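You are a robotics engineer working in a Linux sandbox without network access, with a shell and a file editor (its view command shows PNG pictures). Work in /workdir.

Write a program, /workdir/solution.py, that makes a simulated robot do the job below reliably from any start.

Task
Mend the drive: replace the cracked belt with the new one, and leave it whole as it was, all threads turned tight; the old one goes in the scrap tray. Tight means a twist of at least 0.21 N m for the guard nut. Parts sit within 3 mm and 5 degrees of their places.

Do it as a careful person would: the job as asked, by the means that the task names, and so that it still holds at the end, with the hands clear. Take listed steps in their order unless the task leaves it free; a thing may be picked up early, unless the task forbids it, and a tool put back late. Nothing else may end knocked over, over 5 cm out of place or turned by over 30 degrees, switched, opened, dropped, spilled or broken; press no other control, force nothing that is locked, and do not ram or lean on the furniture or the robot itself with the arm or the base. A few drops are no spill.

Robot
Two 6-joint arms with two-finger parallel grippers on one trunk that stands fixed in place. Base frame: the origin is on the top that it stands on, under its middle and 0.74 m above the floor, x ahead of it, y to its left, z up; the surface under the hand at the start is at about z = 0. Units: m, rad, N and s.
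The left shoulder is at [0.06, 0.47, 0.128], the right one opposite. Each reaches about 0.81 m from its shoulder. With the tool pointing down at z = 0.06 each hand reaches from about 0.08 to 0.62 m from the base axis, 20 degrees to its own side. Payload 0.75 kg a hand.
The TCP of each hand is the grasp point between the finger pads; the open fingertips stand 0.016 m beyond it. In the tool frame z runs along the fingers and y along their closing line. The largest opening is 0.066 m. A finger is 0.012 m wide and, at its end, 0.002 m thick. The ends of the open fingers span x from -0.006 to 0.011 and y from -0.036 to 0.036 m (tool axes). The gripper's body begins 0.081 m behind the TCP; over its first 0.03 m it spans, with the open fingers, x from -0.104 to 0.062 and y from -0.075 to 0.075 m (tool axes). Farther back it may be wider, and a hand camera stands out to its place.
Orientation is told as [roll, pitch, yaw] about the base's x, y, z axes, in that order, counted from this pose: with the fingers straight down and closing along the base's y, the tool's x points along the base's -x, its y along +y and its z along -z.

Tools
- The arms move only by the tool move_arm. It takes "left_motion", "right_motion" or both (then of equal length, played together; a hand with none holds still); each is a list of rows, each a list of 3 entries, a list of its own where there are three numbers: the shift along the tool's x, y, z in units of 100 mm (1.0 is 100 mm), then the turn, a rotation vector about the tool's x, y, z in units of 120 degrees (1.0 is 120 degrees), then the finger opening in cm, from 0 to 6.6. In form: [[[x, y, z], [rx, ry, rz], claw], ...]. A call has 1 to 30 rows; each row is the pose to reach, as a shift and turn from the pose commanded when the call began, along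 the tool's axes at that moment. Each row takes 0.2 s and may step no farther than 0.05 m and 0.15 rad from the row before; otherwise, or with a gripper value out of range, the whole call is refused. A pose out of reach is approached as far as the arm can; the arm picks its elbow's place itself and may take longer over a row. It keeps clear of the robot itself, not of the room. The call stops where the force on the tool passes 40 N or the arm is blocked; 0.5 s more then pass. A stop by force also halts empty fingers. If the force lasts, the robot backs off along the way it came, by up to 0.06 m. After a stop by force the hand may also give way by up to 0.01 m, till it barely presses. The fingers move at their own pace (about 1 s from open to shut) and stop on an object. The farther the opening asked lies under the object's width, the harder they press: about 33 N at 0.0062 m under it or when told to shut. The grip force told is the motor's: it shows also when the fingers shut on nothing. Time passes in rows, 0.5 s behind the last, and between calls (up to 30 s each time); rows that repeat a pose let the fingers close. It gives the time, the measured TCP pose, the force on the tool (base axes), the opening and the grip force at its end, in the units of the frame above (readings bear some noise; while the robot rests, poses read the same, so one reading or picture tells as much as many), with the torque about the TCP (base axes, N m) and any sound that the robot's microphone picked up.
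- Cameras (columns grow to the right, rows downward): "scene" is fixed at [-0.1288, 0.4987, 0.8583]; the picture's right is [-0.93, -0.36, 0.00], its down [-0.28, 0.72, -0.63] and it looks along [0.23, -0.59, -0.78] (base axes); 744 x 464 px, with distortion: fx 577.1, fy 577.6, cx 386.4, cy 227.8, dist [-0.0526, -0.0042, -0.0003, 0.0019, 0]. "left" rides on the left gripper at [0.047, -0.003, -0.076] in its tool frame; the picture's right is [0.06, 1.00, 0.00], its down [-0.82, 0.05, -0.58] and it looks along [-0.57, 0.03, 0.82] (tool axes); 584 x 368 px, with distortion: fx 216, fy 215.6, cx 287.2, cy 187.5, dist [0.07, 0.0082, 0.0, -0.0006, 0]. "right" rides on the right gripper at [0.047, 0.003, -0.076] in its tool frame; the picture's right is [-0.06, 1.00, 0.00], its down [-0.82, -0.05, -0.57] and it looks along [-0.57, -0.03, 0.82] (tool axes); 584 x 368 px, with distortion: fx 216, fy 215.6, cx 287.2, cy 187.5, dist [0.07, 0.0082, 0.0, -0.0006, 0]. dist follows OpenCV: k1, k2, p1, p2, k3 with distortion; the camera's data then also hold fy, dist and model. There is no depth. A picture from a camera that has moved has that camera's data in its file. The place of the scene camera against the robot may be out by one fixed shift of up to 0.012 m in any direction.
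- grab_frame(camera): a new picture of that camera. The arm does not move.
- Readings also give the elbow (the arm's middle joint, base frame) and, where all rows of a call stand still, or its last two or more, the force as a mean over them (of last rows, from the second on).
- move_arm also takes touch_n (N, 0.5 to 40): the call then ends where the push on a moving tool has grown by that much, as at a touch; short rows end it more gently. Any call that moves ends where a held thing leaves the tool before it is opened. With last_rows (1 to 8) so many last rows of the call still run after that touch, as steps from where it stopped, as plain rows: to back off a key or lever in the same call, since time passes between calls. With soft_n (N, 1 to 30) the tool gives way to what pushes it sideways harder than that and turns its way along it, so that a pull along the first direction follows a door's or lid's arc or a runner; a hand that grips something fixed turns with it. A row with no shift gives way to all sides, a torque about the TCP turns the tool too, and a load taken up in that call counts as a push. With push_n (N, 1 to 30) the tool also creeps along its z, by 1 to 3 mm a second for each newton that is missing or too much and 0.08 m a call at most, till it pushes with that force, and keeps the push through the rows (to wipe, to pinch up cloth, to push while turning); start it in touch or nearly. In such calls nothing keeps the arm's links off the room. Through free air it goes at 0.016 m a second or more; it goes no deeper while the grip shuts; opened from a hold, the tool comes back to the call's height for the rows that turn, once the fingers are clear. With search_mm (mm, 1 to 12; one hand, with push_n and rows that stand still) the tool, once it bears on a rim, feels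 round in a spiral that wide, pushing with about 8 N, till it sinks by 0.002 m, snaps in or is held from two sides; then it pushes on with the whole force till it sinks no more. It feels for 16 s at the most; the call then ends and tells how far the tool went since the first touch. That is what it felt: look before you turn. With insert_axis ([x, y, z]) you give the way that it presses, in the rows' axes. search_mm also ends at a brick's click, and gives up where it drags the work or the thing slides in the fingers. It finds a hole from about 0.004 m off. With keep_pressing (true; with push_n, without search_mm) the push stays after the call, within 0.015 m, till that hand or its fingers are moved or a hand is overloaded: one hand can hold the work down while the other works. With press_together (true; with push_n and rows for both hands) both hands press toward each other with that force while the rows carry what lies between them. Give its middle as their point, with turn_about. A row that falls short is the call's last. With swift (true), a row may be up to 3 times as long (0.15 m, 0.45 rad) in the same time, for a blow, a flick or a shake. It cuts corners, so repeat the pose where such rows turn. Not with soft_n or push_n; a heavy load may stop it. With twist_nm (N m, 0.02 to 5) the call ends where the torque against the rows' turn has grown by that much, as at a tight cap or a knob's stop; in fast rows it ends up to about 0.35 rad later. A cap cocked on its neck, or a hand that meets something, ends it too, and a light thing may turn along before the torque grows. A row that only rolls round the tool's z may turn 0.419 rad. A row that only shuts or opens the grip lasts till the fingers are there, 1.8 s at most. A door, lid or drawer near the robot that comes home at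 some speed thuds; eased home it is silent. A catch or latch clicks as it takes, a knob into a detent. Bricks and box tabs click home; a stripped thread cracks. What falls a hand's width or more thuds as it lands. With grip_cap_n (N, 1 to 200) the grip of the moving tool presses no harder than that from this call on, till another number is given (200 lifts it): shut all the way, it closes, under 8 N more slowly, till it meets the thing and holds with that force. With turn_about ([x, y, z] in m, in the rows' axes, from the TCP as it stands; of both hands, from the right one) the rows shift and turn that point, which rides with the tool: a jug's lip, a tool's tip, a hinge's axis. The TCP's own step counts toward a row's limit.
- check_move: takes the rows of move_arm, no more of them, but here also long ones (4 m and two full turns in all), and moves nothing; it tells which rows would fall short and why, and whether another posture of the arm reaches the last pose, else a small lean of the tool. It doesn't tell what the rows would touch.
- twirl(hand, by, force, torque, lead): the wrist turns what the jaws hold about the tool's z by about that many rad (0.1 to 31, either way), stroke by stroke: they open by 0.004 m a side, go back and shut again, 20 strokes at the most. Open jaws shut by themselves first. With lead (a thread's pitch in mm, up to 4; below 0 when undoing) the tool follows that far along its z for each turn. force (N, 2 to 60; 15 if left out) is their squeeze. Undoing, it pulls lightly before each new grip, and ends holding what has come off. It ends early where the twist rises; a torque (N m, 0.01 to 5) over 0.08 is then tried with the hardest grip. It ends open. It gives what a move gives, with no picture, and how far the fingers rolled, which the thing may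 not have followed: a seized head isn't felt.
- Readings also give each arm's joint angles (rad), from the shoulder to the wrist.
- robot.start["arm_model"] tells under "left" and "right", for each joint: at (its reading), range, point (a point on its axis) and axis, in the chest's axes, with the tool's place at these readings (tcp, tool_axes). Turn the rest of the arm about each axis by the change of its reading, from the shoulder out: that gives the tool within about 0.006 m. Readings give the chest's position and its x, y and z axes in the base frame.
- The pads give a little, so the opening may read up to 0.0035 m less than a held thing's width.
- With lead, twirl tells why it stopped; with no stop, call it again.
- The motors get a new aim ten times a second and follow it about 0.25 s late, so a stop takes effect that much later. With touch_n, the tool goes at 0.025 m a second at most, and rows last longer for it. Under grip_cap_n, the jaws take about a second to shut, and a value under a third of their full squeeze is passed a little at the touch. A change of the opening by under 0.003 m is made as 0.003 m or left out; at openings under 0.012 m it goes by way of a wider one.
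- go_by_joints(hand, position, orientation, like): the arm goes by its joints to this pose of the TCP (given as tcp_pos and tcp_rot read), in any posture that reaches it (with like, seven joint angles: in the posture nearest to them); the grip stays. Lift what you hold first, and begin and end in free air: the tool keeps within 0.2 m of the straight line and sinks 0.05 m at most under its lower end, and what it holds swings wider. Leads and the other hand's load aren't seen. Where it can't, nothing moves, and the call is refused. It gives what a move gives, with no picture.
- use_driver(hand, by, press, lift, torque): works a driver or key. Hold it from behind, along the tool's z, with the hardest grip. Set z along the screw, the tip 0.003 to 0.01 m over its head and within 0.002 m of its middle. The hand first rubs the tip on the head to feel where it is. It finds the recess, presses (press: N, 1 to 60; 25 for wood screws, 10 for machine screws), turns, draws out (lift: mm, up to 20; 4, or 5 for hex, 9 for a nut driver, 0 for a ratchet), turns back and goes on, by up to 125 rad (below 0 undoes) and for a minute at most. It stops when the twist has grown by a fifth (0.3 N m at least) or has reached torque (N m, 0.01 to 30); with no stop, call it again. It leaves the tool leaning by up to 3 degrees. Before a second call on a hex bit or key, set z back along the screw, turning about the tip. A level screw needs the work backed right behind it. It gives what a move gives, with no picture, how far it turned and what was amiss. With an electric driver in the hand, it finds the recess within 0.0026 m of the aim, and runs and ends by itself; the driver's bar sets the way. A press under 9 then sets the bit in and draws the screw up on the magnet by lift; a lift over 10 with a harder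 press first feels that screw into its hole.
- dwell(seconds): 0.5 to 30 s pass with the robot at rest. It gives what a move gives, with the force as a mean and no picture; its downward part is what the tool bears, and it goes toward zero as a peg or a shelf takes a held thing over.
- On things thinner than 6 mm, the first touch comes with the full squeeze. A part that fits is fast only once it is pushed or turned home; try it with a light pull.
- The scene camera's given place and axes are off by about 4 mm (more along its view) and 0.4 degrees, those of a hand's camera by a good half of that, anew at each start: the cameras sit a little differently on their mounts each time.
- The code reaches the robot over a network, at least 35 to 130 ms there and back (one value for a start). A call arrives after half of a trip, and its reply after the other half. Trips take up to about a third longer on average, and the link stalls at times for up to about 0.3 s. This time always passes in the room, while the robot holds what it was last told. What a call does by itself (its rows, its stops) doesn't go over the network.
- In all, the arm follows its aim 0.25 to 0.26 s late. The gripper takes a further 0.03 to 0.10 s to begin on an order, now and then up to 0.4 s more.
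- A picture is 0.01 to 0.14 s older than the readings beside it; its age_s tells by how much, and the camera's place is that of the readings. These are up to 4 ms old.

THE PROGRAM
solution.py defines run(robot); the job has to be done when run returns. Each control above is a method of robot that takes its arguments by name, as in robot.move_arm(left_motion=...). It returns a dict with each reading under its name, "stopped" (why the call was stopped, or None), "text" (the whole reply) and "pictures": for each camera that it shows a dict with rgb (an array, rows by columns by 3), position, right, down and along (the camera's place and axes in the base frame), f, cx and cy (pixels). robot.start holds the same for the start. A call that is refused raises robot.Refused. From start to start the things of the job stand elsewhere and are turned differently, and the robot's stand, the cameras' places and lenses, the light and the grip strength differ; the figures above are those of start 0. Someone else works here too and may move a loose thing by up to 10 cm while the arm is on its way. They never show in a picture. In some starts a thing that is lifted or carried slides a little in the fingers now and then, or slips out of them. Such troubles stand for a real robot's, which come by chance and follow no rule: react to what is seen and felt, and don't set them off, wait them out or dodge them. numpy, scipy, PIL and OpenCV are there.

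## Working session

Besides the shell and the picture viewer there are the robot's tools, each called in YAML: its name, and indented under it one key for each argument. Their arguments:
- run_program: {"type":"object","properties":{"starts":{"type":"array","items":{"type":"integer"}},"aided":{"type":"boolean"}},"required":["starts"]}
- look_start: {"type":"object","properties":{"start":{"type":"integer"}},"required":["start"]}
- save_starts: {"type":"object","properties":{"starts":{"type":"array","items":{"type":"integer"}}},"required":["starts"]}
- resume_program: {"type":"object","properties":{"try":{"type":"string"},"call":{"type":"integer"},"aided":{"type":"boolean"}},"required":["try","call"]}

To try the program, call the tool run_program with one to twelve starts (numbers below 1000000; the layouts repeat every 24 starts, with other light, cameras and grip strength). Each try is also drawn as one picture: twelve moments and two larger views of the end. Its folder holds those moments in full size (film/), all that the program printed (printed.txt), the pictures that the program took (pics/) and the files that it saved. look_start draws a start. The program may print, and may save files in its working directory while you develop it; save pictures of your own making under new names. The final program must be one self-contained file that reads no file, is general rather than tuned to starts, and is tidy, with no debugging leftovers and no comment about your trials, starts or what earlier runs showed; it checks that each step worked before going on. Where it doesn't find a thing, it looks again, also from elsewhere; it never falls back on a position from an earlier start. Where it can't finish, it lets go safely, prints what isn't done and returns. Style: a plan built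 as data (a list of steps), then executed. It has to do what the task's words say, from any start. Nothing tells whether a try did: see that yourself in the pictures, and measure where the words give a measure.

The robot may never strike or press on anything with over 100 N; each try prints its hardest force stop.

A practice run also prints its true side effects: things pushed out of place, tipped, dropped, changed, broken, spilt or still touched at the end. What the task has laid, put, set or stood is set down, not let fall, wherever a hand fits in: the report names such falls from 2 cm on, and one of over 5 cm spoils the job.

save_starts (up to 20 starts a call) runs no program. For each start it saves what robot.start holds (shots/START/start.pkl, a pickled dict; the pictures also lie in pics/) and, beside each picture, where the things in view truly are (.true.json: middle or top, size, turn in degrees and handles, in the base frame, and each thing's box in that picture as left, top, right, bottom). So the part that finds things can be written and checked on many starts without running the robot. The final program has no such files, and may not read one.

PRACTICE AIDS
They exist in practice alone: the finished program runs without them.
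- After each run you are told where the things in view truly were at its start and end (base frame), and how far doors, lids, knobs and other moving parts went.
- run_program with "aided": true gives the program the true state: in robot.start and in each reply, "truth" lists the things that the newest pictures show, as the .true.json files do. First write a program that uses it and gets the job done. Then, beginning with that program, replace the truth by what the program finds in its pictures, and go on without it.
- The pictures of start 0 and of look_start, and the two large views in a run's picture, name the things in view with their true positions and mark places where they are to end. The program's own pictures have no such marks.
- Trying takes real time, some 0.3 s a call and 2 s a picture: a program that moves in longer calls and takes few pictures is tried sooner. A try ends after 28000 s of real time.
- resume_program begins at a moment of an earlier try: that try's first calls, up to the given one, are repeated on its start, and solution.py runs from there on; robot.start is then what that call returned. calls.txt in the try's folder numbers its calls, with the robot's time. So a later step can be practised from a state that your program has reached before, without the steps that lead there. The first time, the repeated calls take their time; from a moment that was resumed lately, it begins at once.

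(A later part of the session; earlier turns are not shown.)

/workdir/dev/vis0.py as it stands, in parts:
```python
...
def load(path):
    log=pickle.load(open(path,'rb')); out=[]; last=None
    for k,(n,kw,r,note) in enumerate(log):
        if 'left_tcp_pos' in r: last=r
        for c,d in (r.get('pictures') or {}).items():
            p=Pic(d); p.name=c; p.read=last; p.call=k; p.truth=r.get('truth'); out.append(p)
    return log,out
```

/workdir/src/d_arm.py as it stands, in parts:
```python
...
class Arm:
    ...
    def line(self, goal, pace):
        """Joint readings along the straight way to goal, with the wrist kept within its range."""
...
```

```bash
cd /workdir && cat dev/devlib.py dev/explore.py dev/mk.sh dev/m8.py dev/m7.py
```

```text
# ================================================================ development only
import pickle, time, os
np.set_printoptions(suppress=True, linewidth=200)
class Log:
    def __init__(s, robot):
        s.r = robot; s.start = robot.start; s.Refused = robot.Refused; s.log = [('start', {}, robot.start)]; s.truth = {}
    def __getattr__(s, n):
        if n.startswith('__') or n == 'r': raise AttributeError(n)
        f = getattr(s.r, n)
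        def g(**kw):
            r = f(**kw); s.log.append((n, kw, r))
            if r.get('truth'): s.truth = r['truth']
            if n != 'grab_frame':
                extra = [l for l in r['text'].split('\n') if not l.startswith(('left_', 'right_', 'clock', 'chest', 'left j', 'right j'))]
                if extra and any(extra): print('   [%d %s]' % (len(s.log) - 1, n), ' | '.join(extra))
            return r
        return g
    def save(s): pickle.dump(s.log, open('log.pkl', 'wb'))
    def __getstate__(s): return {}
def mmdeg(d): return np.r_[d[:3] / MM, d[3:] / DEG].round(1)
def overlay(p, z=2):
    im = cv2.resize(p.rgb, None, fx=z, fy=z, interpolation=cv2.INTER_CUBIC)
    if hasattr(p, 'fitted'):
        e, s, ok = p.fitted
        for k, u in enumerate(e.pixels):
            col = (0, 0, 255) if ok[k] < .3 else (0, 255, 255) if abs(s[k]) < .7 else (255, 0, 255)
            cv2.circle(im, tuple((((u + .5) * z - .5) * 16).round().astype(int)), 12, col, -1, cv2.LINE_AA, 4)
    return im
def truth_of(robot, name):
    return [t for t in robot.start['truth'] if t['name'] == name and 'centre' in t]

def _make(name): return globals()[name].__new__(globals()[name])
class _P(pickle.Pickler):
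    def persistent_id(s, o):
        if isinstance(o, Log): return 'ROBOT'
        if isinstance(o, (type, Shape)) or callable(o):
            for k, v in globals().items():
                if v is o and (isinstance(o, Shape) or getattr(o, '__module__', '') == __name__): return k
class _U(pickle.Unpickler):
    def persistent_load(s, k): return s.robot if k == 'ROBOT' else globals()[k]
def dump_state(o, path):
    with open(path, 'wb') as f: _P(f, 2).dump(o)
def load_state(path, robot=None):
    u = _U(open(path, 'rb')); u.robot = robot; return u.load()
class X:
    def __init__(s, robot):
        s.robot = robot; s.belief = B = Belief()
        g = truth_of(robot, 'belt guard')[0]; s.sg = 1 if g['centre'][1] > 0 else -1
        s.near, s.far = [Arm(robot, B, k) for k in ('left', 'right')[::s.sg]]
        s.drive = Body(B, 'drive', DRIVE); s.drive.put(None, flat(*g['centre'][:2], 0, g['yaw'] * DEG), spread(1, 0, 0, .5))
        s.guard = Body(B, 'guard', GUARD); s.guard.put(s.drive, flat(z=.09), spread(.2, .1, .05, .1))
        s.nuts = [Body(B, 'nut%d' % k, NUT) for k in (0, 1)]
        for n, x in zip(s.nuts, (-.112, .112)): n.put(s.drive, flat(x, 0, .108), spread(.1, .1, .05, 0))
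        s.bodies = [s.drive, s.guard, *s.nuts]
    def look(s, arm, wanted=None, rough=(), p=None):
        p = p or arm.picture(); before = arm.pose(); t0 = time.time()
        s.belief.mean, s.belief.cov, q = fit(s.belief, arm, p, s.bodies, wanted or s.bodies, rough)
        n = len(s.robot.log) - 1
        print('look', n, arm.side, 'arm moved', mmdeg(offset(arm.pose(), before)), {b.name: (int(v[0]), round(float(v[1]), 2)) for b, v in q.items()}, '%.1fs' % (time.time() - t0))
        cv2.imwrite('look%03d.jpg' % n, overlay(p)[..., ::-1])
        return p
    def go(s, arm, goal, claw=None, trim=False, **kw):
        arm.glide(goal, claw, **kw); e = mmdeg(offset(arm.pose(), goal)); n = len(s.robot.log)
        if trim: ok = arm.trim(goal)
        print('go', n - 1, goal[:3, 3].round(3), 'err', e, ('trim %d %s' % (len(s.robot.log) - n, mmdeg(offset(arm.pose(), goal))) if trim else ''), 'F', arm.force, 'gap', arm.gap, arm.stopped)
    def at(s, x, y, z, yaw=0): return s.drive.pose() @ grip_at(x, y, z, yaw * DEG)
    def checkpoint(s):
        n = len(s.robot.log) - 1; dump_state(s, 'state%03d.pkl' % n); print('checkpoint', n)
    def calibrate(s):
        a = s.near
        s.go(s.far, grip_at(.2, -s.sg * .3, .28))
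        s.go(a, s.at(-.16, 0, .22)); p = a.picture(); print('mount', a.find_mount([p])); s.look(a, rough=[s.drive, s.guard], p=p)
        s.go(a, s.at(-.12, 0, .17, 30 * s.sg)); s.look(a)
        s.go(a, s.at(0, 0, .18, 0)); s.look(a)
        s.go(a, s.at(.06, 0, .17, 0)); s.look(a)
def resume(robot, path):
    s = load_state('/workdir/runs/' + path, robot)
    return s
def run(robot):
    r = Log(robot)
    try: main(r)
    finally: r.save()
def unscrew(s, nut, turns=6.3):
    a = s.near; robot = s.robot
    P = nut.pose(); goal = a.pose(); yaw = heading(s.drive.pose())
    s.go(a, grip_at(*P[:2, 3], .16, yaw), claw=.042, trim=True); s.look(a)
    P = nut.pose(); s.go(a, grip_at(*P[:2, 3], .129, yaw), trim=True, pace=.01)
    lo, hi = a.roll_room()
    for ang in (lo, hi):
        print(robot.check_move(**{a.side + '_motion': [[[0, 0, 0], [0, 0, float(x) / (120 * DEG)], 4.2] for x in np.linspace(0, ang, 9)[1:]]})['text'])
    return lo, hi
def strokes(s, nut, lo, hi, turns=6.3):
    a = s.near; robot = s.robot
    a.roll([(hi, 0, .04)]); span = hi - lo; n = int(np.ceil(turns * 2 * np.pi / span))
    for k in range(n):
        before = a.pose(); up = -span / 2 / np.pi * 1.25 * MM
        a.roll([(0, 0, .022), (-span, up, .022)] + ([(-span, up, .038), (0, up, .038)] if k < n - 1 else [(-span / 2, up, .022)][:0]))
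        print('stroke', mmdeg(offset(a.pose(), before)), a.gap, a.force, a.torque, a.joints.round(2), robot.log[-1][2]['clock'], a.stopped)
def tr(robot, name): print('   TRUTH', [(t['name'], t['centre'], t['yaw'], t['tilt']) for t in robot.truth if name in t['name'] and 'centre' in t])
#!/bin/bash
# usage: mk.sh main_file  -> exploratory solution.py
cd /workdir; cat src/a_*.py src/b_*.py src/c_*.py src/d_*.py src/e_*.py dev/devlib.py dev/explore.py $1 > solution.py; python3 -m py_compile solution.py
def main(robot):
    s = resume(robot, '013_start0/state036.pkl'); a = s.far; B = s.belief; old = s.old
    def goal(x, y, z, yaw=0): return s.drive.pose() @ flat(x * MM, y * MM, z * MM, yaw * DEG) @ inv(inv(a.pose()) @ old.pose())
    def where(tag): print(tag, mmdeg(offset(inv(s.drive.pose()) @ old.pose())), a.force, a.gap)
    for x, y, yaw, search in ((0, 0, 0, 0), (2, 0, 0, 0), (-2, 0, 0, 0), (0, 2, 0, 0), (0, -2, 0, 0), (0, 0, 2, 0), (3, 2, 0, 1), (-2, -3, 1, 1)):
        print('=====', x, y, yaw, search)
        a.glide(goal(x, y, 95, yaw)); a.glide(goal(x, y, 79, yaw), pace=.005); a.trim(goal(x, y, 79, yaw), side=.8 * MM); where('above')
        if search:
            a.follow([a.joints] * 2, push_n=8, search_mm=5); where('searched')
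        else:
            a.glide(goal(x, y, 66, yaw), pace=.002); where('down')
            if (inv(s.drive.pose()) @ old.pose())[2, 3] < .070: a.glide(goal(x, y, 55, yaw), pace=.002); where('down')
        s.look(a, [old]); tr(robot, 'cracked')
        a.glide(raised(a.pose(), .03), pace=.005)
    s.checkpoint()
def main(robot):
    s = resume(robot, '012_start0/state066.pkl'); a = s.far; B = s.belief; old = s.old
    s.go(s.near, s.at(0, 0, .22, 180)); s.go(s.near, grip_at(.15, .28, .25, -1.57))
    s.go(a, grip_at(.12, -.2, .22, 1.57)); p = a.picture(); print('mount', a.find_mount([p]))
    s.go(a, s.at(.16, 0, .2, 180)); s.look(a, [s.drive, old], rough=[s.drive, old])
    s.go(a, s.at(.1, 0, .16, 180)); s.look(a, [s.drive, old])
    s.go(a, s.at(.04, 0, .14, 180)); s.look(a, [s.drive, old])
    G = lambda z: s.drive.pose() @ grip_at(.015, .0228, z, np.pi - BELT_LEAN)
    s.go(a, G(.11), claw=.025); s.look(a, [s.drive, old])
    s.go(a, G(.075), trim=True, pace=.01); s.look(a, [s.drive, old])
    a.set_claw(0); print('gap', a.gap); s.look(a, [old]); old.hand_to(a, spread(1, 1, 1, 1)); tr(robot, 'cracked')
    s.checkpoint()
    for dz in (.005, .005, .01, .02):
        s.go(a, raised(a.pose(), dz), pace=.003); s.look(a, [old]); tr(robot, 'cracked'); print(mmdeg(offset(old.pose())), [t for t in robot.truth if 'cracked' in t['name']])
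    robot.grab_frame(camera='scene')
    s.checkpoint()
```

View /workdir/start0/pics/000_scene.png

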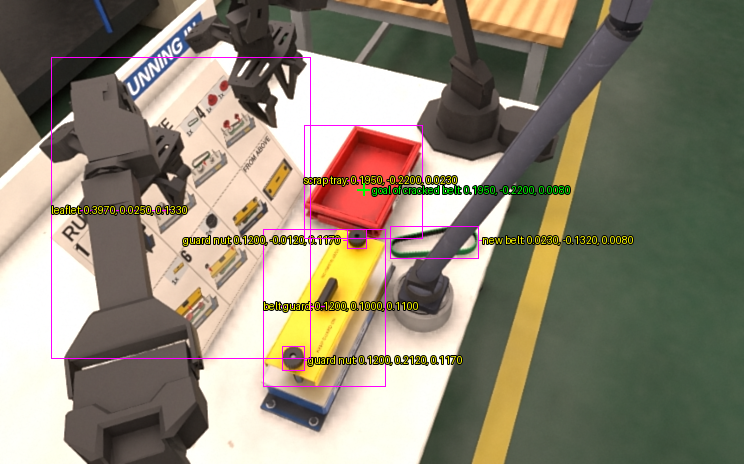

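```bash
cd /workdir && rm dev/fit005.pkl && df -h . | tail -1 && cat dev/mont.py dev/m5.py dev/m6.py && ls runs/012_start0 runs/013_start0 runs/014_start0 && cat shots/0/pics/000_scene.true.json | head -150
```

```text
/dev/vda        252G  1.8G   80G   3% /
#!/usr/bin/env python3
import sys,glob,os
from PIL import Image,ImageDraw
def mont(files,out,cols=3,scale=1.0,crop=None):
    ims=[Image.open(f).convert('RGB') for f in files]
    if crop: ims=[i.crop(crop) for i in ims]
    ims=[i.resize((int(i.width*scale),int(i.height*scale)),Image.LANCZOS) for i in ims]
    w=max(i.width for i in ims);h=max(i.height for i in ims)
    W=Image.new('RGB',(w*cols,h*((len(ims)+cols-1)//cols)))
    for k,(i,f) in enumerate(zip(ims,files)):
        d=ImageDraw.Draw(i); d.rectangle([0,0,7*len(os.path.basename(f)),12],fill=(0,0,0)); d.text((2,0),os.path.basename(f),fill=(255,255,0))
        W.paste(i,((k%cols)*w,(k//cols)*h))
    W.save(out)
if __name__=='__main__':
    import argparse
    a=argparse.ArgumentParser(); a.add_argument('files',nargs='+'); a.add_argument('-o',default='/workdir/pics/m.png'); a.add_argument('-c',type=int,default=3); a.add_argument('-s',type=float,default=1); a.add_argument('--crop',type=int,nargs=4)
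    a=a.parse_args(); mont(a.files,a.o,a.c,a.s,a.crop)
def tr(robot, name): print('   TRUTH', [(t['name'], t['centre'], t['yaw'], t['tilt']) for t in robot.truth if name in t['name'] and 'centre' in t])
def main(robot):
    s = resume(robot, '010_start0/state068.pkl'); a = s.near; t0=time.time(); nut = s.nuts[1]
    strokes(s, nut, *a.roll_room())
    nut.put(s.drive, flat(.112, 0, .115), spread(.5, 1, 1, 0)); s.look(a); nut.hand_to(a, spread(.5, 1, 1, 0))
    s.go(a, raised(a.pose(), .02), pace=.005, touch_n=10); s.look(a); tr(robot, 'nut'); print(nut.pose()[:3, 3])
    s.go(a, raised(a.pose(), .03))
    s.go(a, grip_at(.22, .24, .18, -1.57))
    s.go(a, grip_at(.22, .24, .03, -1.57))
    s.go(a, grip_at(.22, .24, .005, -1.57), pace=.005, touch_n=4); print('nut at', nut.pose()[:3, 3])
    a.set_claw(.045); nut.hand_to(None, spread(1, 1, 1, 0))
    s.go(a, raised(a.pose(), .05)); s.look(a, [nut]); tr(robot, 'nut'); print(nut.pose()[:3, 3]); s.go(a, raised(a.pose(), .12))
    s.go(a, s.at(-.16, 0, .2), claw=.066); s.look(a, [s.drive, s.guard])
    s.go(a, s.at(0, 0, .17), claw=.04); s.look(a, [s.guard])
    s.go(a, s.at(-.003, 0, .128), trim=True, pace=.01); s.look(a, [s.guard])
    a.set_claw(0); print('gap', a.gap); s.look(a, [s.guard]); s.guard.hand_to(a, spread(1, 1, 1, 1))
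    s.checkpoint()
    s.go(a, raised(a.pose(), .01), pace=.003, touch_n=15); s.look(a, [s.guard]); tr(robot, 'guard')
    s.go(a, raised(a.pose(), .02), pace=.003, touch_n=15); s.look(a, [s.guard]); tr(robot, 'guard')
    s.go(a, raised(a.pose(), .04)); s.look(a, [s.guard]); tr(robot, 'guard'); print(mmdeg(offset(s.guard.pose())))
    s.go(a, grip_at(.30, .2, .2, -1.57))
    s.go(a, grip_at(.33, .36, .2, 0))
    s.go(a, grip_at(.33, .36, .06, 0)); s.look(a, [s.guard])
    s.go(a, grip_at(.33, .36, .03, 0), pace=.005, touch_n=4); print(mmdeg(offset(s.guard.pose())))
    a.set_claw(.04); s.guard.hand_to(None, spread(1, 1, 1, 1))
    s.go(a, raised(a.pose(), .05), claw=.066); s.look(a, [s.guard]); tr(robot, 'guard'); print(mmdeg(offset(s.guard.pose())))
    s.go(a, raised(a.pose(), .1))
    s.checkpoint()
    for v in ((-.16, 0, .2, 0), (-.1, 0, .16, 0), (-.06, 0, .13, 0), (0, 0, .14, 0), (.05, 0, .13, 0), (0, -.04, .14, 90), (.03, 0, .16, 180)):
        s.go(a, s.at(*v)); a.picture()
    tr(robot, '')
    s.checkpoint()
def main(robot):
    s = resume(robot, '011_start0/state060.pkl'); a = s.near; B = s.belief
    s.fl = [Body(B, 'large', LARGE_FLANGE), Body(B, 'small', SMALL_FLANGE)]; s.old = Body(B, 'old', OLD_BELT)
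    for f, x in zip(s.fl, (-.052, .06)): f.put(s.drive, flat(x, 0, .073), spread(.2, .2, .1, 0))
    s.old.put(s.drive, flat(0, 0, .056), spread(.5, .3, .1, .5)); s.bodies += s.fl + [s.old]
    for f, x, park in zip(s.fl, (-.052, .06), ((.215, .15), (.215, .07))):
        s.go(a, s.at(x, 0, .14), claw=.04); s.look(a, [s.drive] + s.fl)
        s.go(a, s.at(x, 0, .095), trim=True, pace=.01); s.look(a, s.fl)
        a.set_claw(0); print('gap', a.gap); s.look(a, s.fl); f.hand_to(a, spread(1, 1, 1, 0))
        for dz in (.005, .005, .01, .03):
            s.go(a, raised(a.pose(), dz), pace=.003); s.look(a, [f]); tr(robot, 'flange'); print(mmdeg(offset(f.pose())))
        s.go(a, raised(a.pose(), .03)); s.go(a, grip_at(*park, .17, -1.57)); s.go(a, grip_at(*park, .045, -1.57))
        s.go(a, grip_at(*park, .01, -1.57), pace=.003, touch_n=6); print(mmdeg(offset(f.pose())))
        a.set_claw(.04); f.hand_to(None, spread(1, 3, 1, 0))
        s.go(a, raised(a.pose(), .04)); s.look(a, [f]); tr(robot, 'flange'); print(mmdeg(offset(f.pose())))
        s.go(a, raised(a.pose(), .1))
    s.checkpoint()
    for v in ((-.1, 0, .16, 0), (-.06, 0, .12, 0), (0, 0, .11, 0), (.05, 0, .11, 0), (0, -.02, .11, 90), (.0, 0, .13, 180)):
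        s.go(a, s.at(*v), claw=.066); a.picture()
    s.checkpoint()
runs/012_start0:
calls.txt
film
film.png
log.pkl
look003.jpg
look005.jpg
look007.jpg
look009.jpg
look011.jpg
look013.jpg
look015.jpg
look022.jpg
look025.jpg
look036.jpg
look038.jpg
look040.jpg
look042.jpg
look044.jpg
look046.jpg
look053.jpg
pics
printed.txt
solution.py
state054.pkl
state066.pkl

runs/013_start0:
calls.txt
film
film.png
log.pkl
look007.jpg
look009.jpg
look011.jpg
look013.jpg
look025.jpg
look027.jpg
look029.jpg
look031.jpg
look033.jpg
look035.jpg
pics
printed.txt
solution.py
state027.pkl
state036.pkl

runs/014_start0:
calls.txt
film
film.png
log.pkl
look005.jpg
look012.jpg
look020.jpg
look026.jpg
look031.jpg
look045.jpg
look051.jpg
look057.jpg
pics
printed.txt
solution.py
state058.pkl
{"time_s": 0.0, "things": [{"name": "new belt", "centre": [0.023, -0.132, 0.008], "size": [0.162, 0.06, 0.015], "yaw": 31.0, "tilt": 0, "foot_top_z": [0.0, 0.015], "box": [390, 226, 478, 258]}, {"name": "belt guard", "centre": [0.12, 0.1, 0.11], "size": [0.256, 0.082, 0.04], "yaw": -90.0, "tilt": 0, "foot_top_z": [0.09, 0.13], "box": [263, 229, 385, 386]}, {"name": "guard nut", "centre": [0.12, 0.212, 0.117], "size": [0.03, 0.03, 0.018], "yaw": -90.0, "tilt": 0, "foot_top_z": [0.108, 0.126], "box": [282, 346, 304, 370]}, {"name": "guard nut", "centre": [0.12, -0.012, 0.117], "size": [0.03, 0.03, 0.018], "yaw": -90.0, "tilt": 0, "foot_top_z": [0.108, 0.126], "box": [347, 229, 366, 248]}, {"name": "scrap tray", "top": [0.195, -0.22, 0.008], "size": [0.196, 0.106], "yaw": 90.0}, {"name": "leaflet", "centre": [0.397, 0.025, 0.133], "size": [0.42, 0.193, 0.265], "yaw": -89.0, "tilt": 0, "foot_top_z": [0.0, 0.265], "box": [51, 57, 310, 358]}, {"name": "scrap tray", "centre": [0.195, -0.22, 0.023], "size": [0.24, 0.15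, 0.045], "yaw": -90.0, "tilt": 0, "foot_top_z": [0.0, 0.045], "box": [304, 125, 422, 238]}]}
```

```bash
cd /workdir && for i in $(seq 0 11); do cp shots/$i/pics/000_scene.png /tmp/s$(printf %02d $i).png; done; for i in $(seq 12 23); do cp shots/$i/pics/000_scene.png /tmp/s$i.png; done; python3 dev/mont.py /tmp/s0?.png /tmp/s1[01].png -c 3 -s 0.8 -o pics/m1.png; python3 dev/mont.py /tmp/s1[2-9].png /tmp/s2?.png -c 3 -s 0.8 -o pics/m2.png
```

```text
(no output)
```

View /workdir/pics/m1.png

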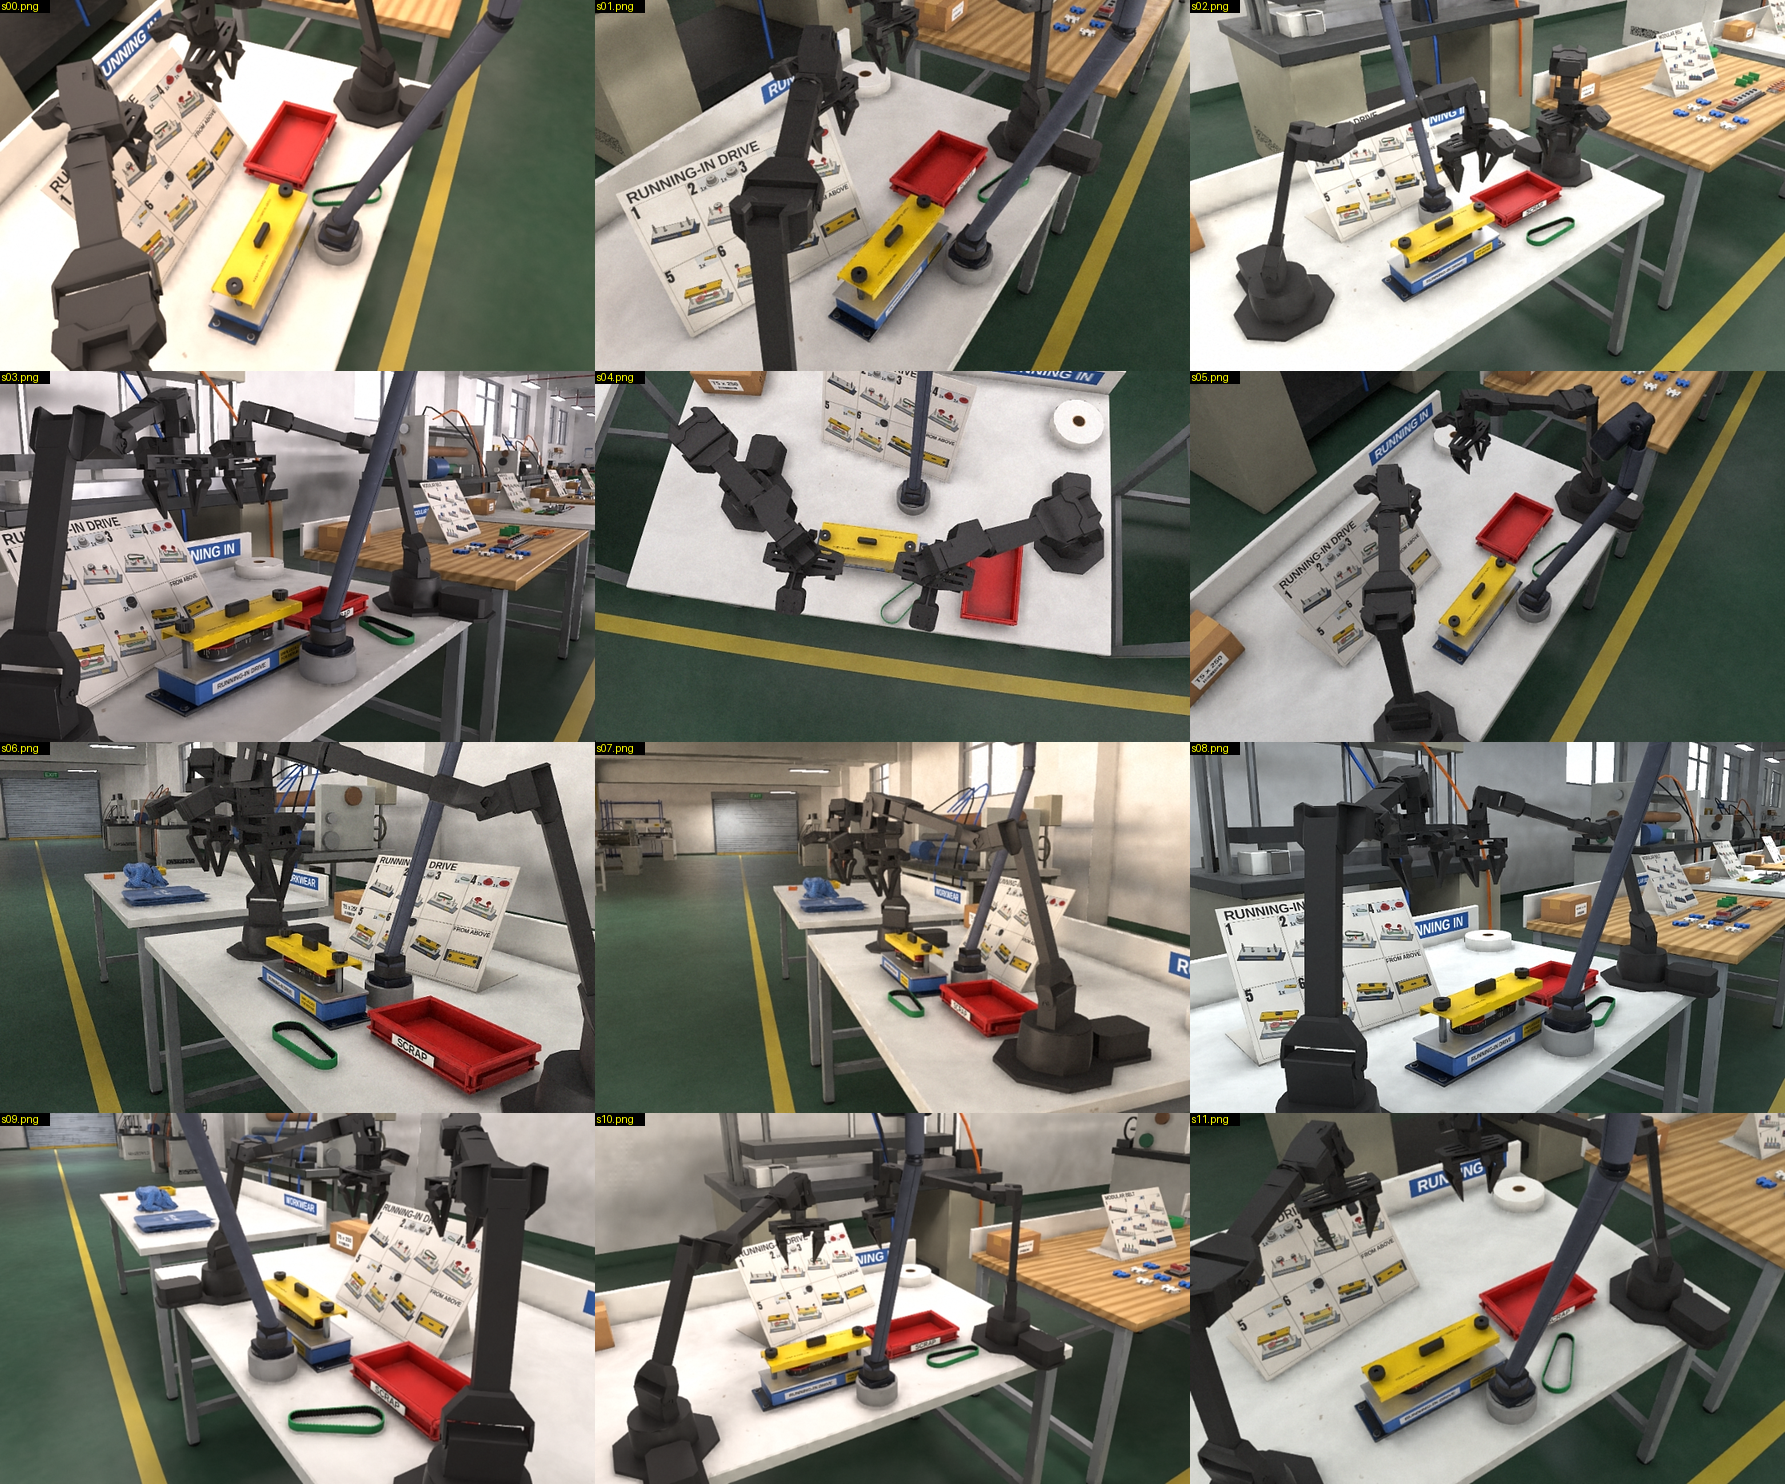

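View /workdir/pics/m2.png

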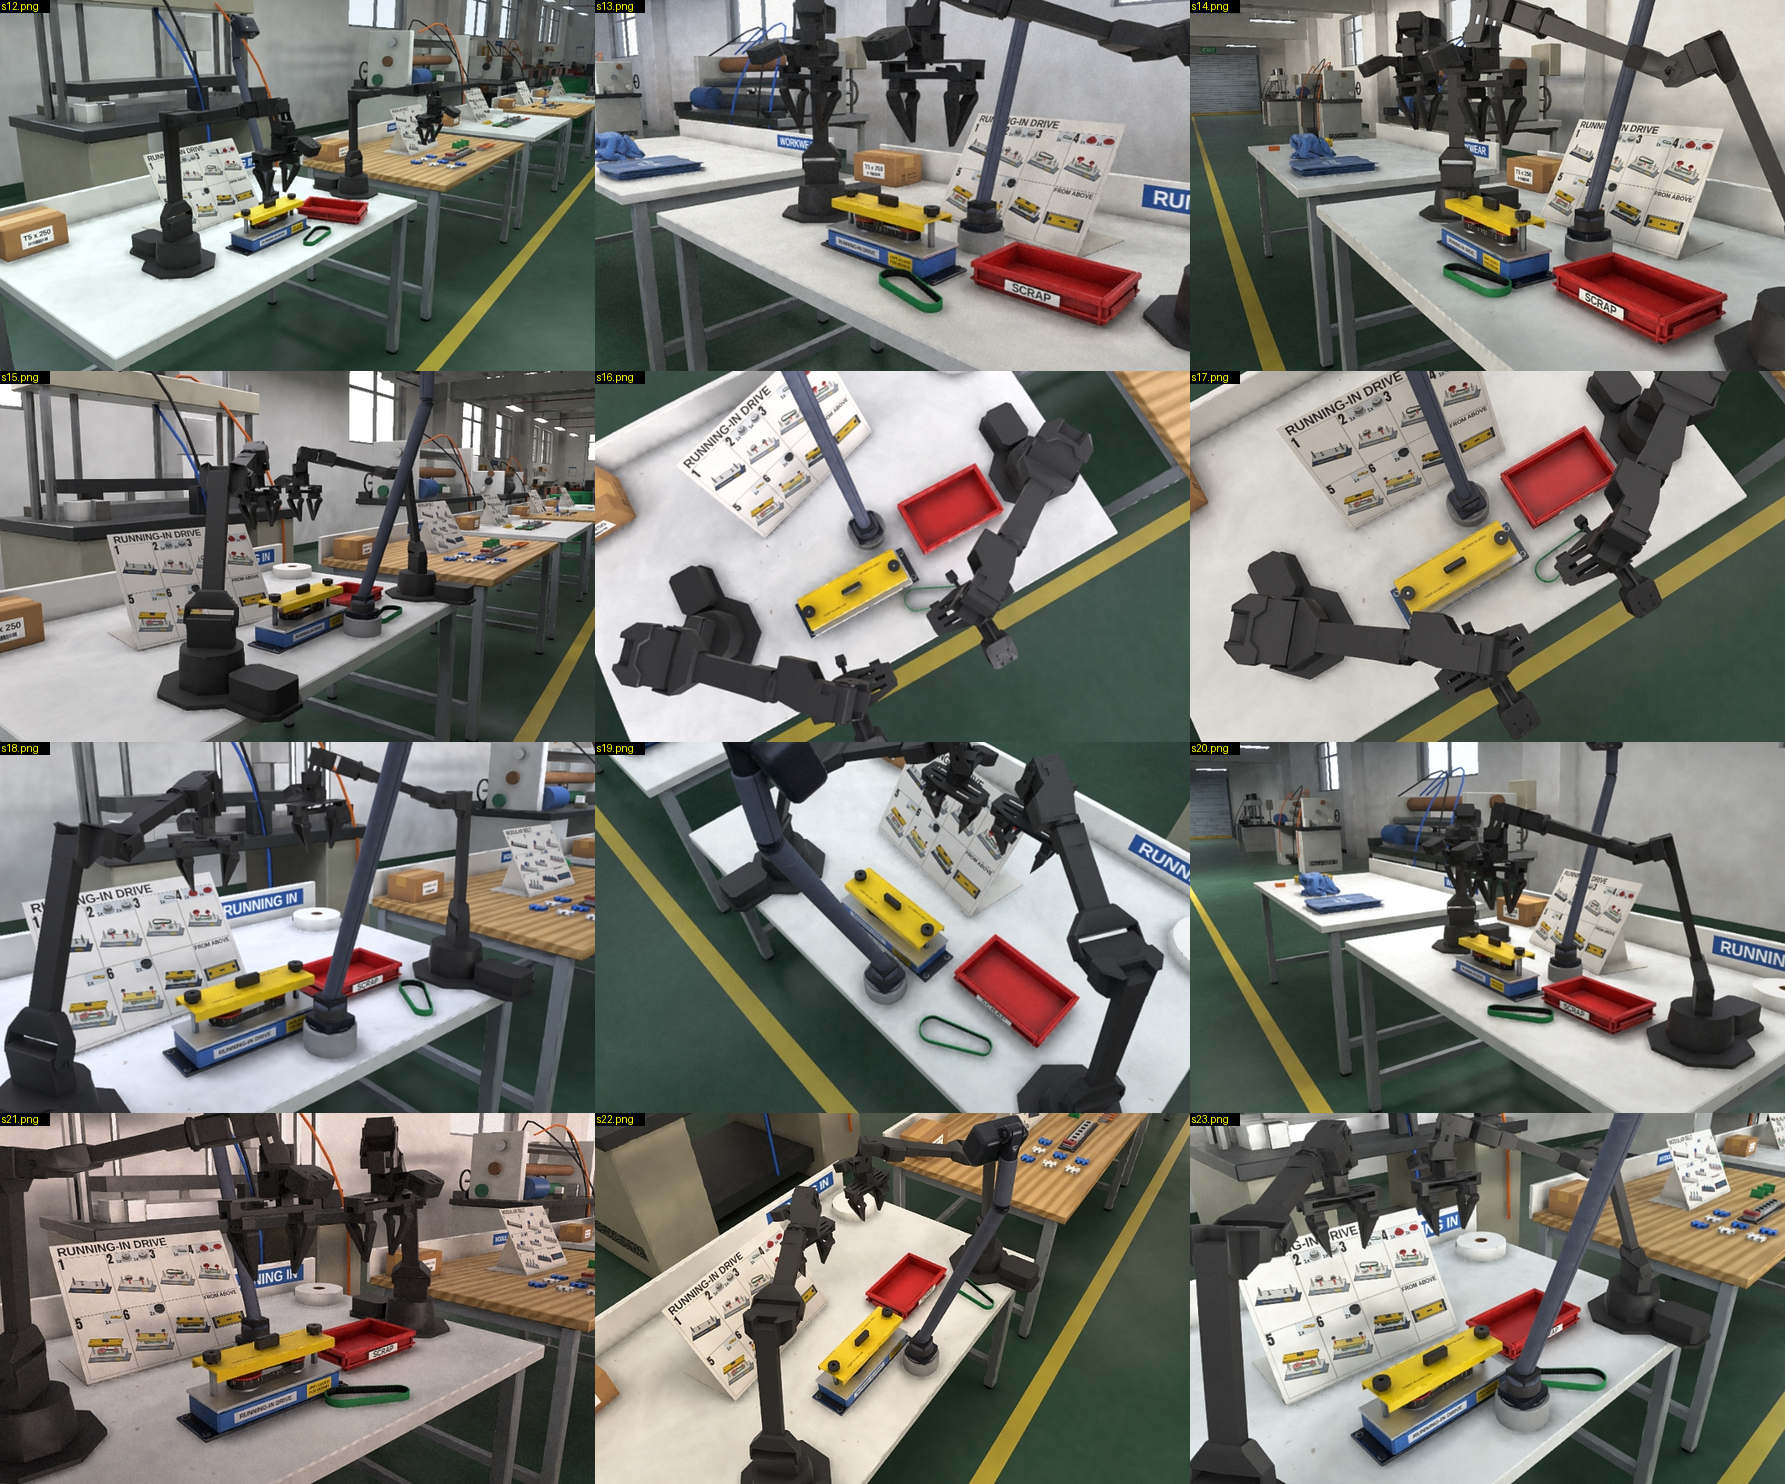

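```bash
cd /workdir && cat > dev/maps.py <<'E'
import json,glob,numpy as np,cv2,pickle
S=420
def things(i):
    T={}
    for f in sorted(glob.glob(f'shots/{i}/pics/000_*.true.json')):
        for t in json.load(open(f))['things']:
            if 'centre' in t: T[(t['name'],tuple(t['centre']))]=t
    return list(T.values())
tiles=[]
for i in range(24):
    im=np.full((int(1.0*S),int(1.4*S),3),255,np.uint8)
    P=lambda x,y:(int((0.7-y)*S),int((0.62-x)*S))
    for y in(.47,-.47):
        cv2.circle(im,P(.06,y),int(.105*S),(0,0,0),1)
        for r in (.2,.45): cv2.circle(im,P(.06,y),int(r*S),(220,220,220),1)
    cv2.circle(im,P(0,0),int(.045*S),(0,0,0),1)
    s=''
    for t in things(i):
        a=np.radians(t['yaw']);R=np.array([[np.cos(a),-np.sin(a)],[np.sin(a),np.cos(a)]])
        c=np.array([[1,1],[1,-1],[-1,-1],[-1,1]])*t['size'][:2]/2@R.T+t['centre'][:2]
        col={'new belt':(0,160,0),'belt guard':(0,200,230),'scrap tray':(0,0,220),'leaflet':(200,0,0)}.get(t['name'],(99,99,99))
        cv2.polylines(im,[np.array([P(*p) for p in c])],True,col,2)
        if t['name']=='leaflet': cv2.line(im,P(*c[1]),P(*c[2]),(255,0,255),2)
        if t['name']=='new belt': cv2.circle(im,P(*(c[0]+c[1])/2),3,col,-1)
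        if t['name'] not in('guard nut',): s+=' | %s %s %d'%(t['name'],t['centre'][:2],t['yaw'])
    print(i,s)
    cv2.putText(im,str(i),(5,25),0,1,(0,0,0),2); cv2.rectangle(im,(0,0),im.shape[1::-1],(0,0,0),1)
    tiles.append(cv2.resize(im,None,fx=.8,fy=.8,interpolation=cv2.INTER_AREA))
cv2.imwrite('pics/m.png',np.vstack([np.hstack(tiles[k:k+4]) for k in range(0,24,4)]))
E
python3 dev/maps.py
```

```text
0  | new belt [0.023, -0.132] 31 | belt guard [0.12, 0.1] -90 | leaflet [0.397, 0.025] -89 | scrap tray [0.195, -0.22] -90
1  | large toothed pulley [0.12, 0.152] -90 | new belt [0.041, -0.27] 71 | belt guard [0.12, 0.1] -90 | cracked belt [0.12, 0.101] -90 | leaflet [0.378, 0.21] -109 | scrap tray [0.195, -0.22] -90
2  | large toothed pulley [0.18, -0.152] 90 | small toothed pulley [0.18, -0.04] 90 | new belt [0.273, 0.191] 85 | belt guard [0.18, -0.1] 90 | large pulley flange [0.18, -0.152] 90 | cracked belt [0.18, -0.101] 90 | scrap tray [0.105, 0.22] 90
3  | large toothed pulley [0.12, 0.152] -90 | small toothed pulley [0.12, 0.04] -90 | new belt [0.018, -0.237] -22 | belt guard [0.12, 0.1] -90 | large pulley flange [0.12, 0.152] -90 | small pulley flange [0.12, 0.04] -90 | cracked belt [0.12, 0.101] -90 | leaflet [0.351, 0.177] -74 | scrap tray [0.195, -0.22] -90
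4  | new belt [0.303, 0.017] 140 | belt guard [0.18, -0.1] 90 | scrap tray [0.214, 0.249] 179
5  | new belt [0.035, -0.181] -100 | belt guard [0.12, 0.1] -90 | leaflet [0.419, 0.225] -92 | scrap tray [0.195, -0.22] -90
6  | large toothed pulley [0.13, -0.152] 90 | small toothed pulley [0.13, -0.04] 90 | new belt [0.25, 0.092] 92 | belt guard [0.13, -0.1] 90 | large pulley flange [0.13, -0.152] 90 | small pulley flange [0.13, -0.04] 90 | cracked belt [0.13, -0.101] 90 | scrap tray [0.055, 0.22] 90
7  | large toothed pulley [0.13, -0.152] 90 | small toothed pulley [0.13, -0.04] 90 | new belt [0.215, 0.1] 91 | belt guard [0.13, -0.1] 90 | large pulley flange [0.13, -0.152] 90 | small pulley flange [0.13, -0.04] 90 | cracked belt [0.13, -0.101] 90 | scrap tray [0.055, 0.22] 90
8  | large toothed pulley [0.12, 0.152] -90 | small toothed pulley [0.12, 0.04] -90 | new belt [0.032, -0.178] -80 | belt guard [0.12, 0.1] -90 | large pulley flange [0.12, 0.152] -90 | small pulley flange [0.12, 0.04] -90 | cracked belt [0.12, 0.101] -90 | leaflet [0.447, 0.209] -95 | scrap tray [0.195, -0.22] -90
9  | large toothed pulley [0.12, 0.152] -90 | small toothed pulley [0.12, 0.04] -90 | new belt [0.019, -0.214] 153 | belt guard [0.12, 0.1] -90 | large pulley flange [0.12, 0.152] -90 | small pulley flange [0.12, 0.04] -90 | cracked belt [0.12, 0.101] -90 | leaflet [0.411, 0.06] -92 | scrap tray [0.195, -0.22] -90
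10  | large toothed pulley [0.12, 0.152] -90 | small toothed pulley [0.12, 0.04] -90 | new belt [0.048, -0.264] -93 | belt guard [0.12, 0.1] -90 | large pulley flange [0.12, 0.152] -90 | small pulley flange [0.12, 0.04] -90 | cracked belt [0.12, 0.101] -90 | scrap tray [0.195, -0.22] -90 | leaflet [0.505, -0.019] -73
11  | large toothed pulley [0.12, 0.152] -90 | small toothed pulley [0.12, 0.04] -90 | new belt [0.024, -0.146] -50 | belt guard [0.12, 0.1] -90 | large pulley flange [0.12, 0.152] -90 | cracked belt [0.12, 0.101] -90 | leaflet [0.47, 0.204] -77 | scrap tray [0.195, -0.22] -90
12  | large toothed pulley [0.13, -0.202] 90 | small toothed pulley [0.13, -0.09] 90 | new belt [0.25, -0.052] -76 | belt guard [0.13, -0.15] 90 | large pulley flange [0.13, -0.202] 90 | cracked belt [0.13, -0.151] 90
13  | large toothed pulley [0.18, -0.152] 90 | small toothed pulley [0.18, -0.04] 90 | new belt [0.276, 0.047] 73 | belt guard [0.18, -0.1] 90 | large pulley flange [0.18, -0.152] 90 | small pulley flange [0.18, -0.04] 90 | cracked belt [0.18, -0.101] 90 | scrap tray [0.105, 0.22] 90
14  | large toothed pulley [0.18, -0.152] 90 | small toothed pulley [0.18, -0.04] 90 | new belt [0.273, -0.007] -78 | belt guard [0.18, -0.1] 90 | large pulley flange [0.18, -0.152] 90 | small pulley flange [0.18, -0.04] 90 | cracked belt [0.18, -0.101] 90 | scrap tray [0.105, 0.22] 90
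15  | large toothed pulley [0.12, 0.152] -90 | small toothed pulley [0.12, 0.04] -90 | new belt [0.018, -0.171] 100 | belt guard [0.12, 0.1] -90 | large pulley flange [0.12, 0.152] -90 | small pulley flange [0.12, 0.04] -90 | cracked belt [0.12, 0.101] -90 | leaflet [0.401, 0.224] -100 | scrap tray [0.195, -0.22] -90
16  | new belt [0.239, 0.073] 70 | belt guard [0.13, -0.1] 90 | scrap tray [0.055, 0.22] 90
17  | new belt [0.218, 0.13] 100 | belt guard [0.13, -0.1] 90 | scrap tray [0.055, 0.22] 90
18  | large toothed pulley [0.12, 0.152] -90 | small toothed pulley [0.12, 0.04] -90 | new belt [0.022, -0.276] 142 | belt guard [0.12, 0.1] -90 | large pulley flange [0.12, 0.152] -90 | small pulley flange [0.12, 0.04] -90 | cracked belt [0.12, 0.101] -90 | leaflet [0.378, 0.198] -85 | scrap tray [0.195, -0.22] -90
19  | large toothed pulley [0.12, 0.152] -90 | new belt [0.019, -0.198] -65 | belt guard [0.12, 0.1] -90 | cracked belt [0.12, 0.101] -90 | leaflet [0.411, 0.184] -98 | scrap tray [0.195, -0.22] -90
20  | large toothed pulley [0.18, -0.152] 90 | small toothed pulley [0.18, -0.04] 90 | new belt [0.27, 0.13] -52 | belt guard [0.18, -0.1] 90 | large pulley flange [0.18, -0.152] 90 | small pulley flange [0.18, -0.04] 90 | cracked belt [0.18, -0.101] 90 | scrap tray [0.105, 0.22] 90
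21  | large toothed pulley [0.18, -0.152] 90 | small toothed pulley [0.18, -0.04] 90 | new belt [0.287, 0.05] 58 | belt guard [0.18, -0.1] 90 | large pulley flange [0.18, -0.152] 90 | small pulley flange [0.18, -0.04] 90 | cracked belt [0.18, -0.101] 90 | scrap tray [0.105, 0.22] 90
22  | large toothed pulley [0.12, 0.152] -90 | new belt [0.011, -0.321] 165 | belt guard [0.12, 0.1] -90 | cracked belt [0.12, 0.101] -90 | leaflet [0.441, 0.184] -85 | scrap tray [0.195, -0.22] -90
23  | large toothed pulley [0.12, 0.152] -90 | small toothed pulley [0.12, 0.04] -90 | new belt [0.003, -0.135] 42 | belt guard [0.12, 0.1] -90 | large pulley flange [0.12, 0.152] -90 | cracked belt [0.12, 0.101] -90 | leaflet [0.412, 0.093] -92 | scrap tray [0.195, -0.22] -90
```

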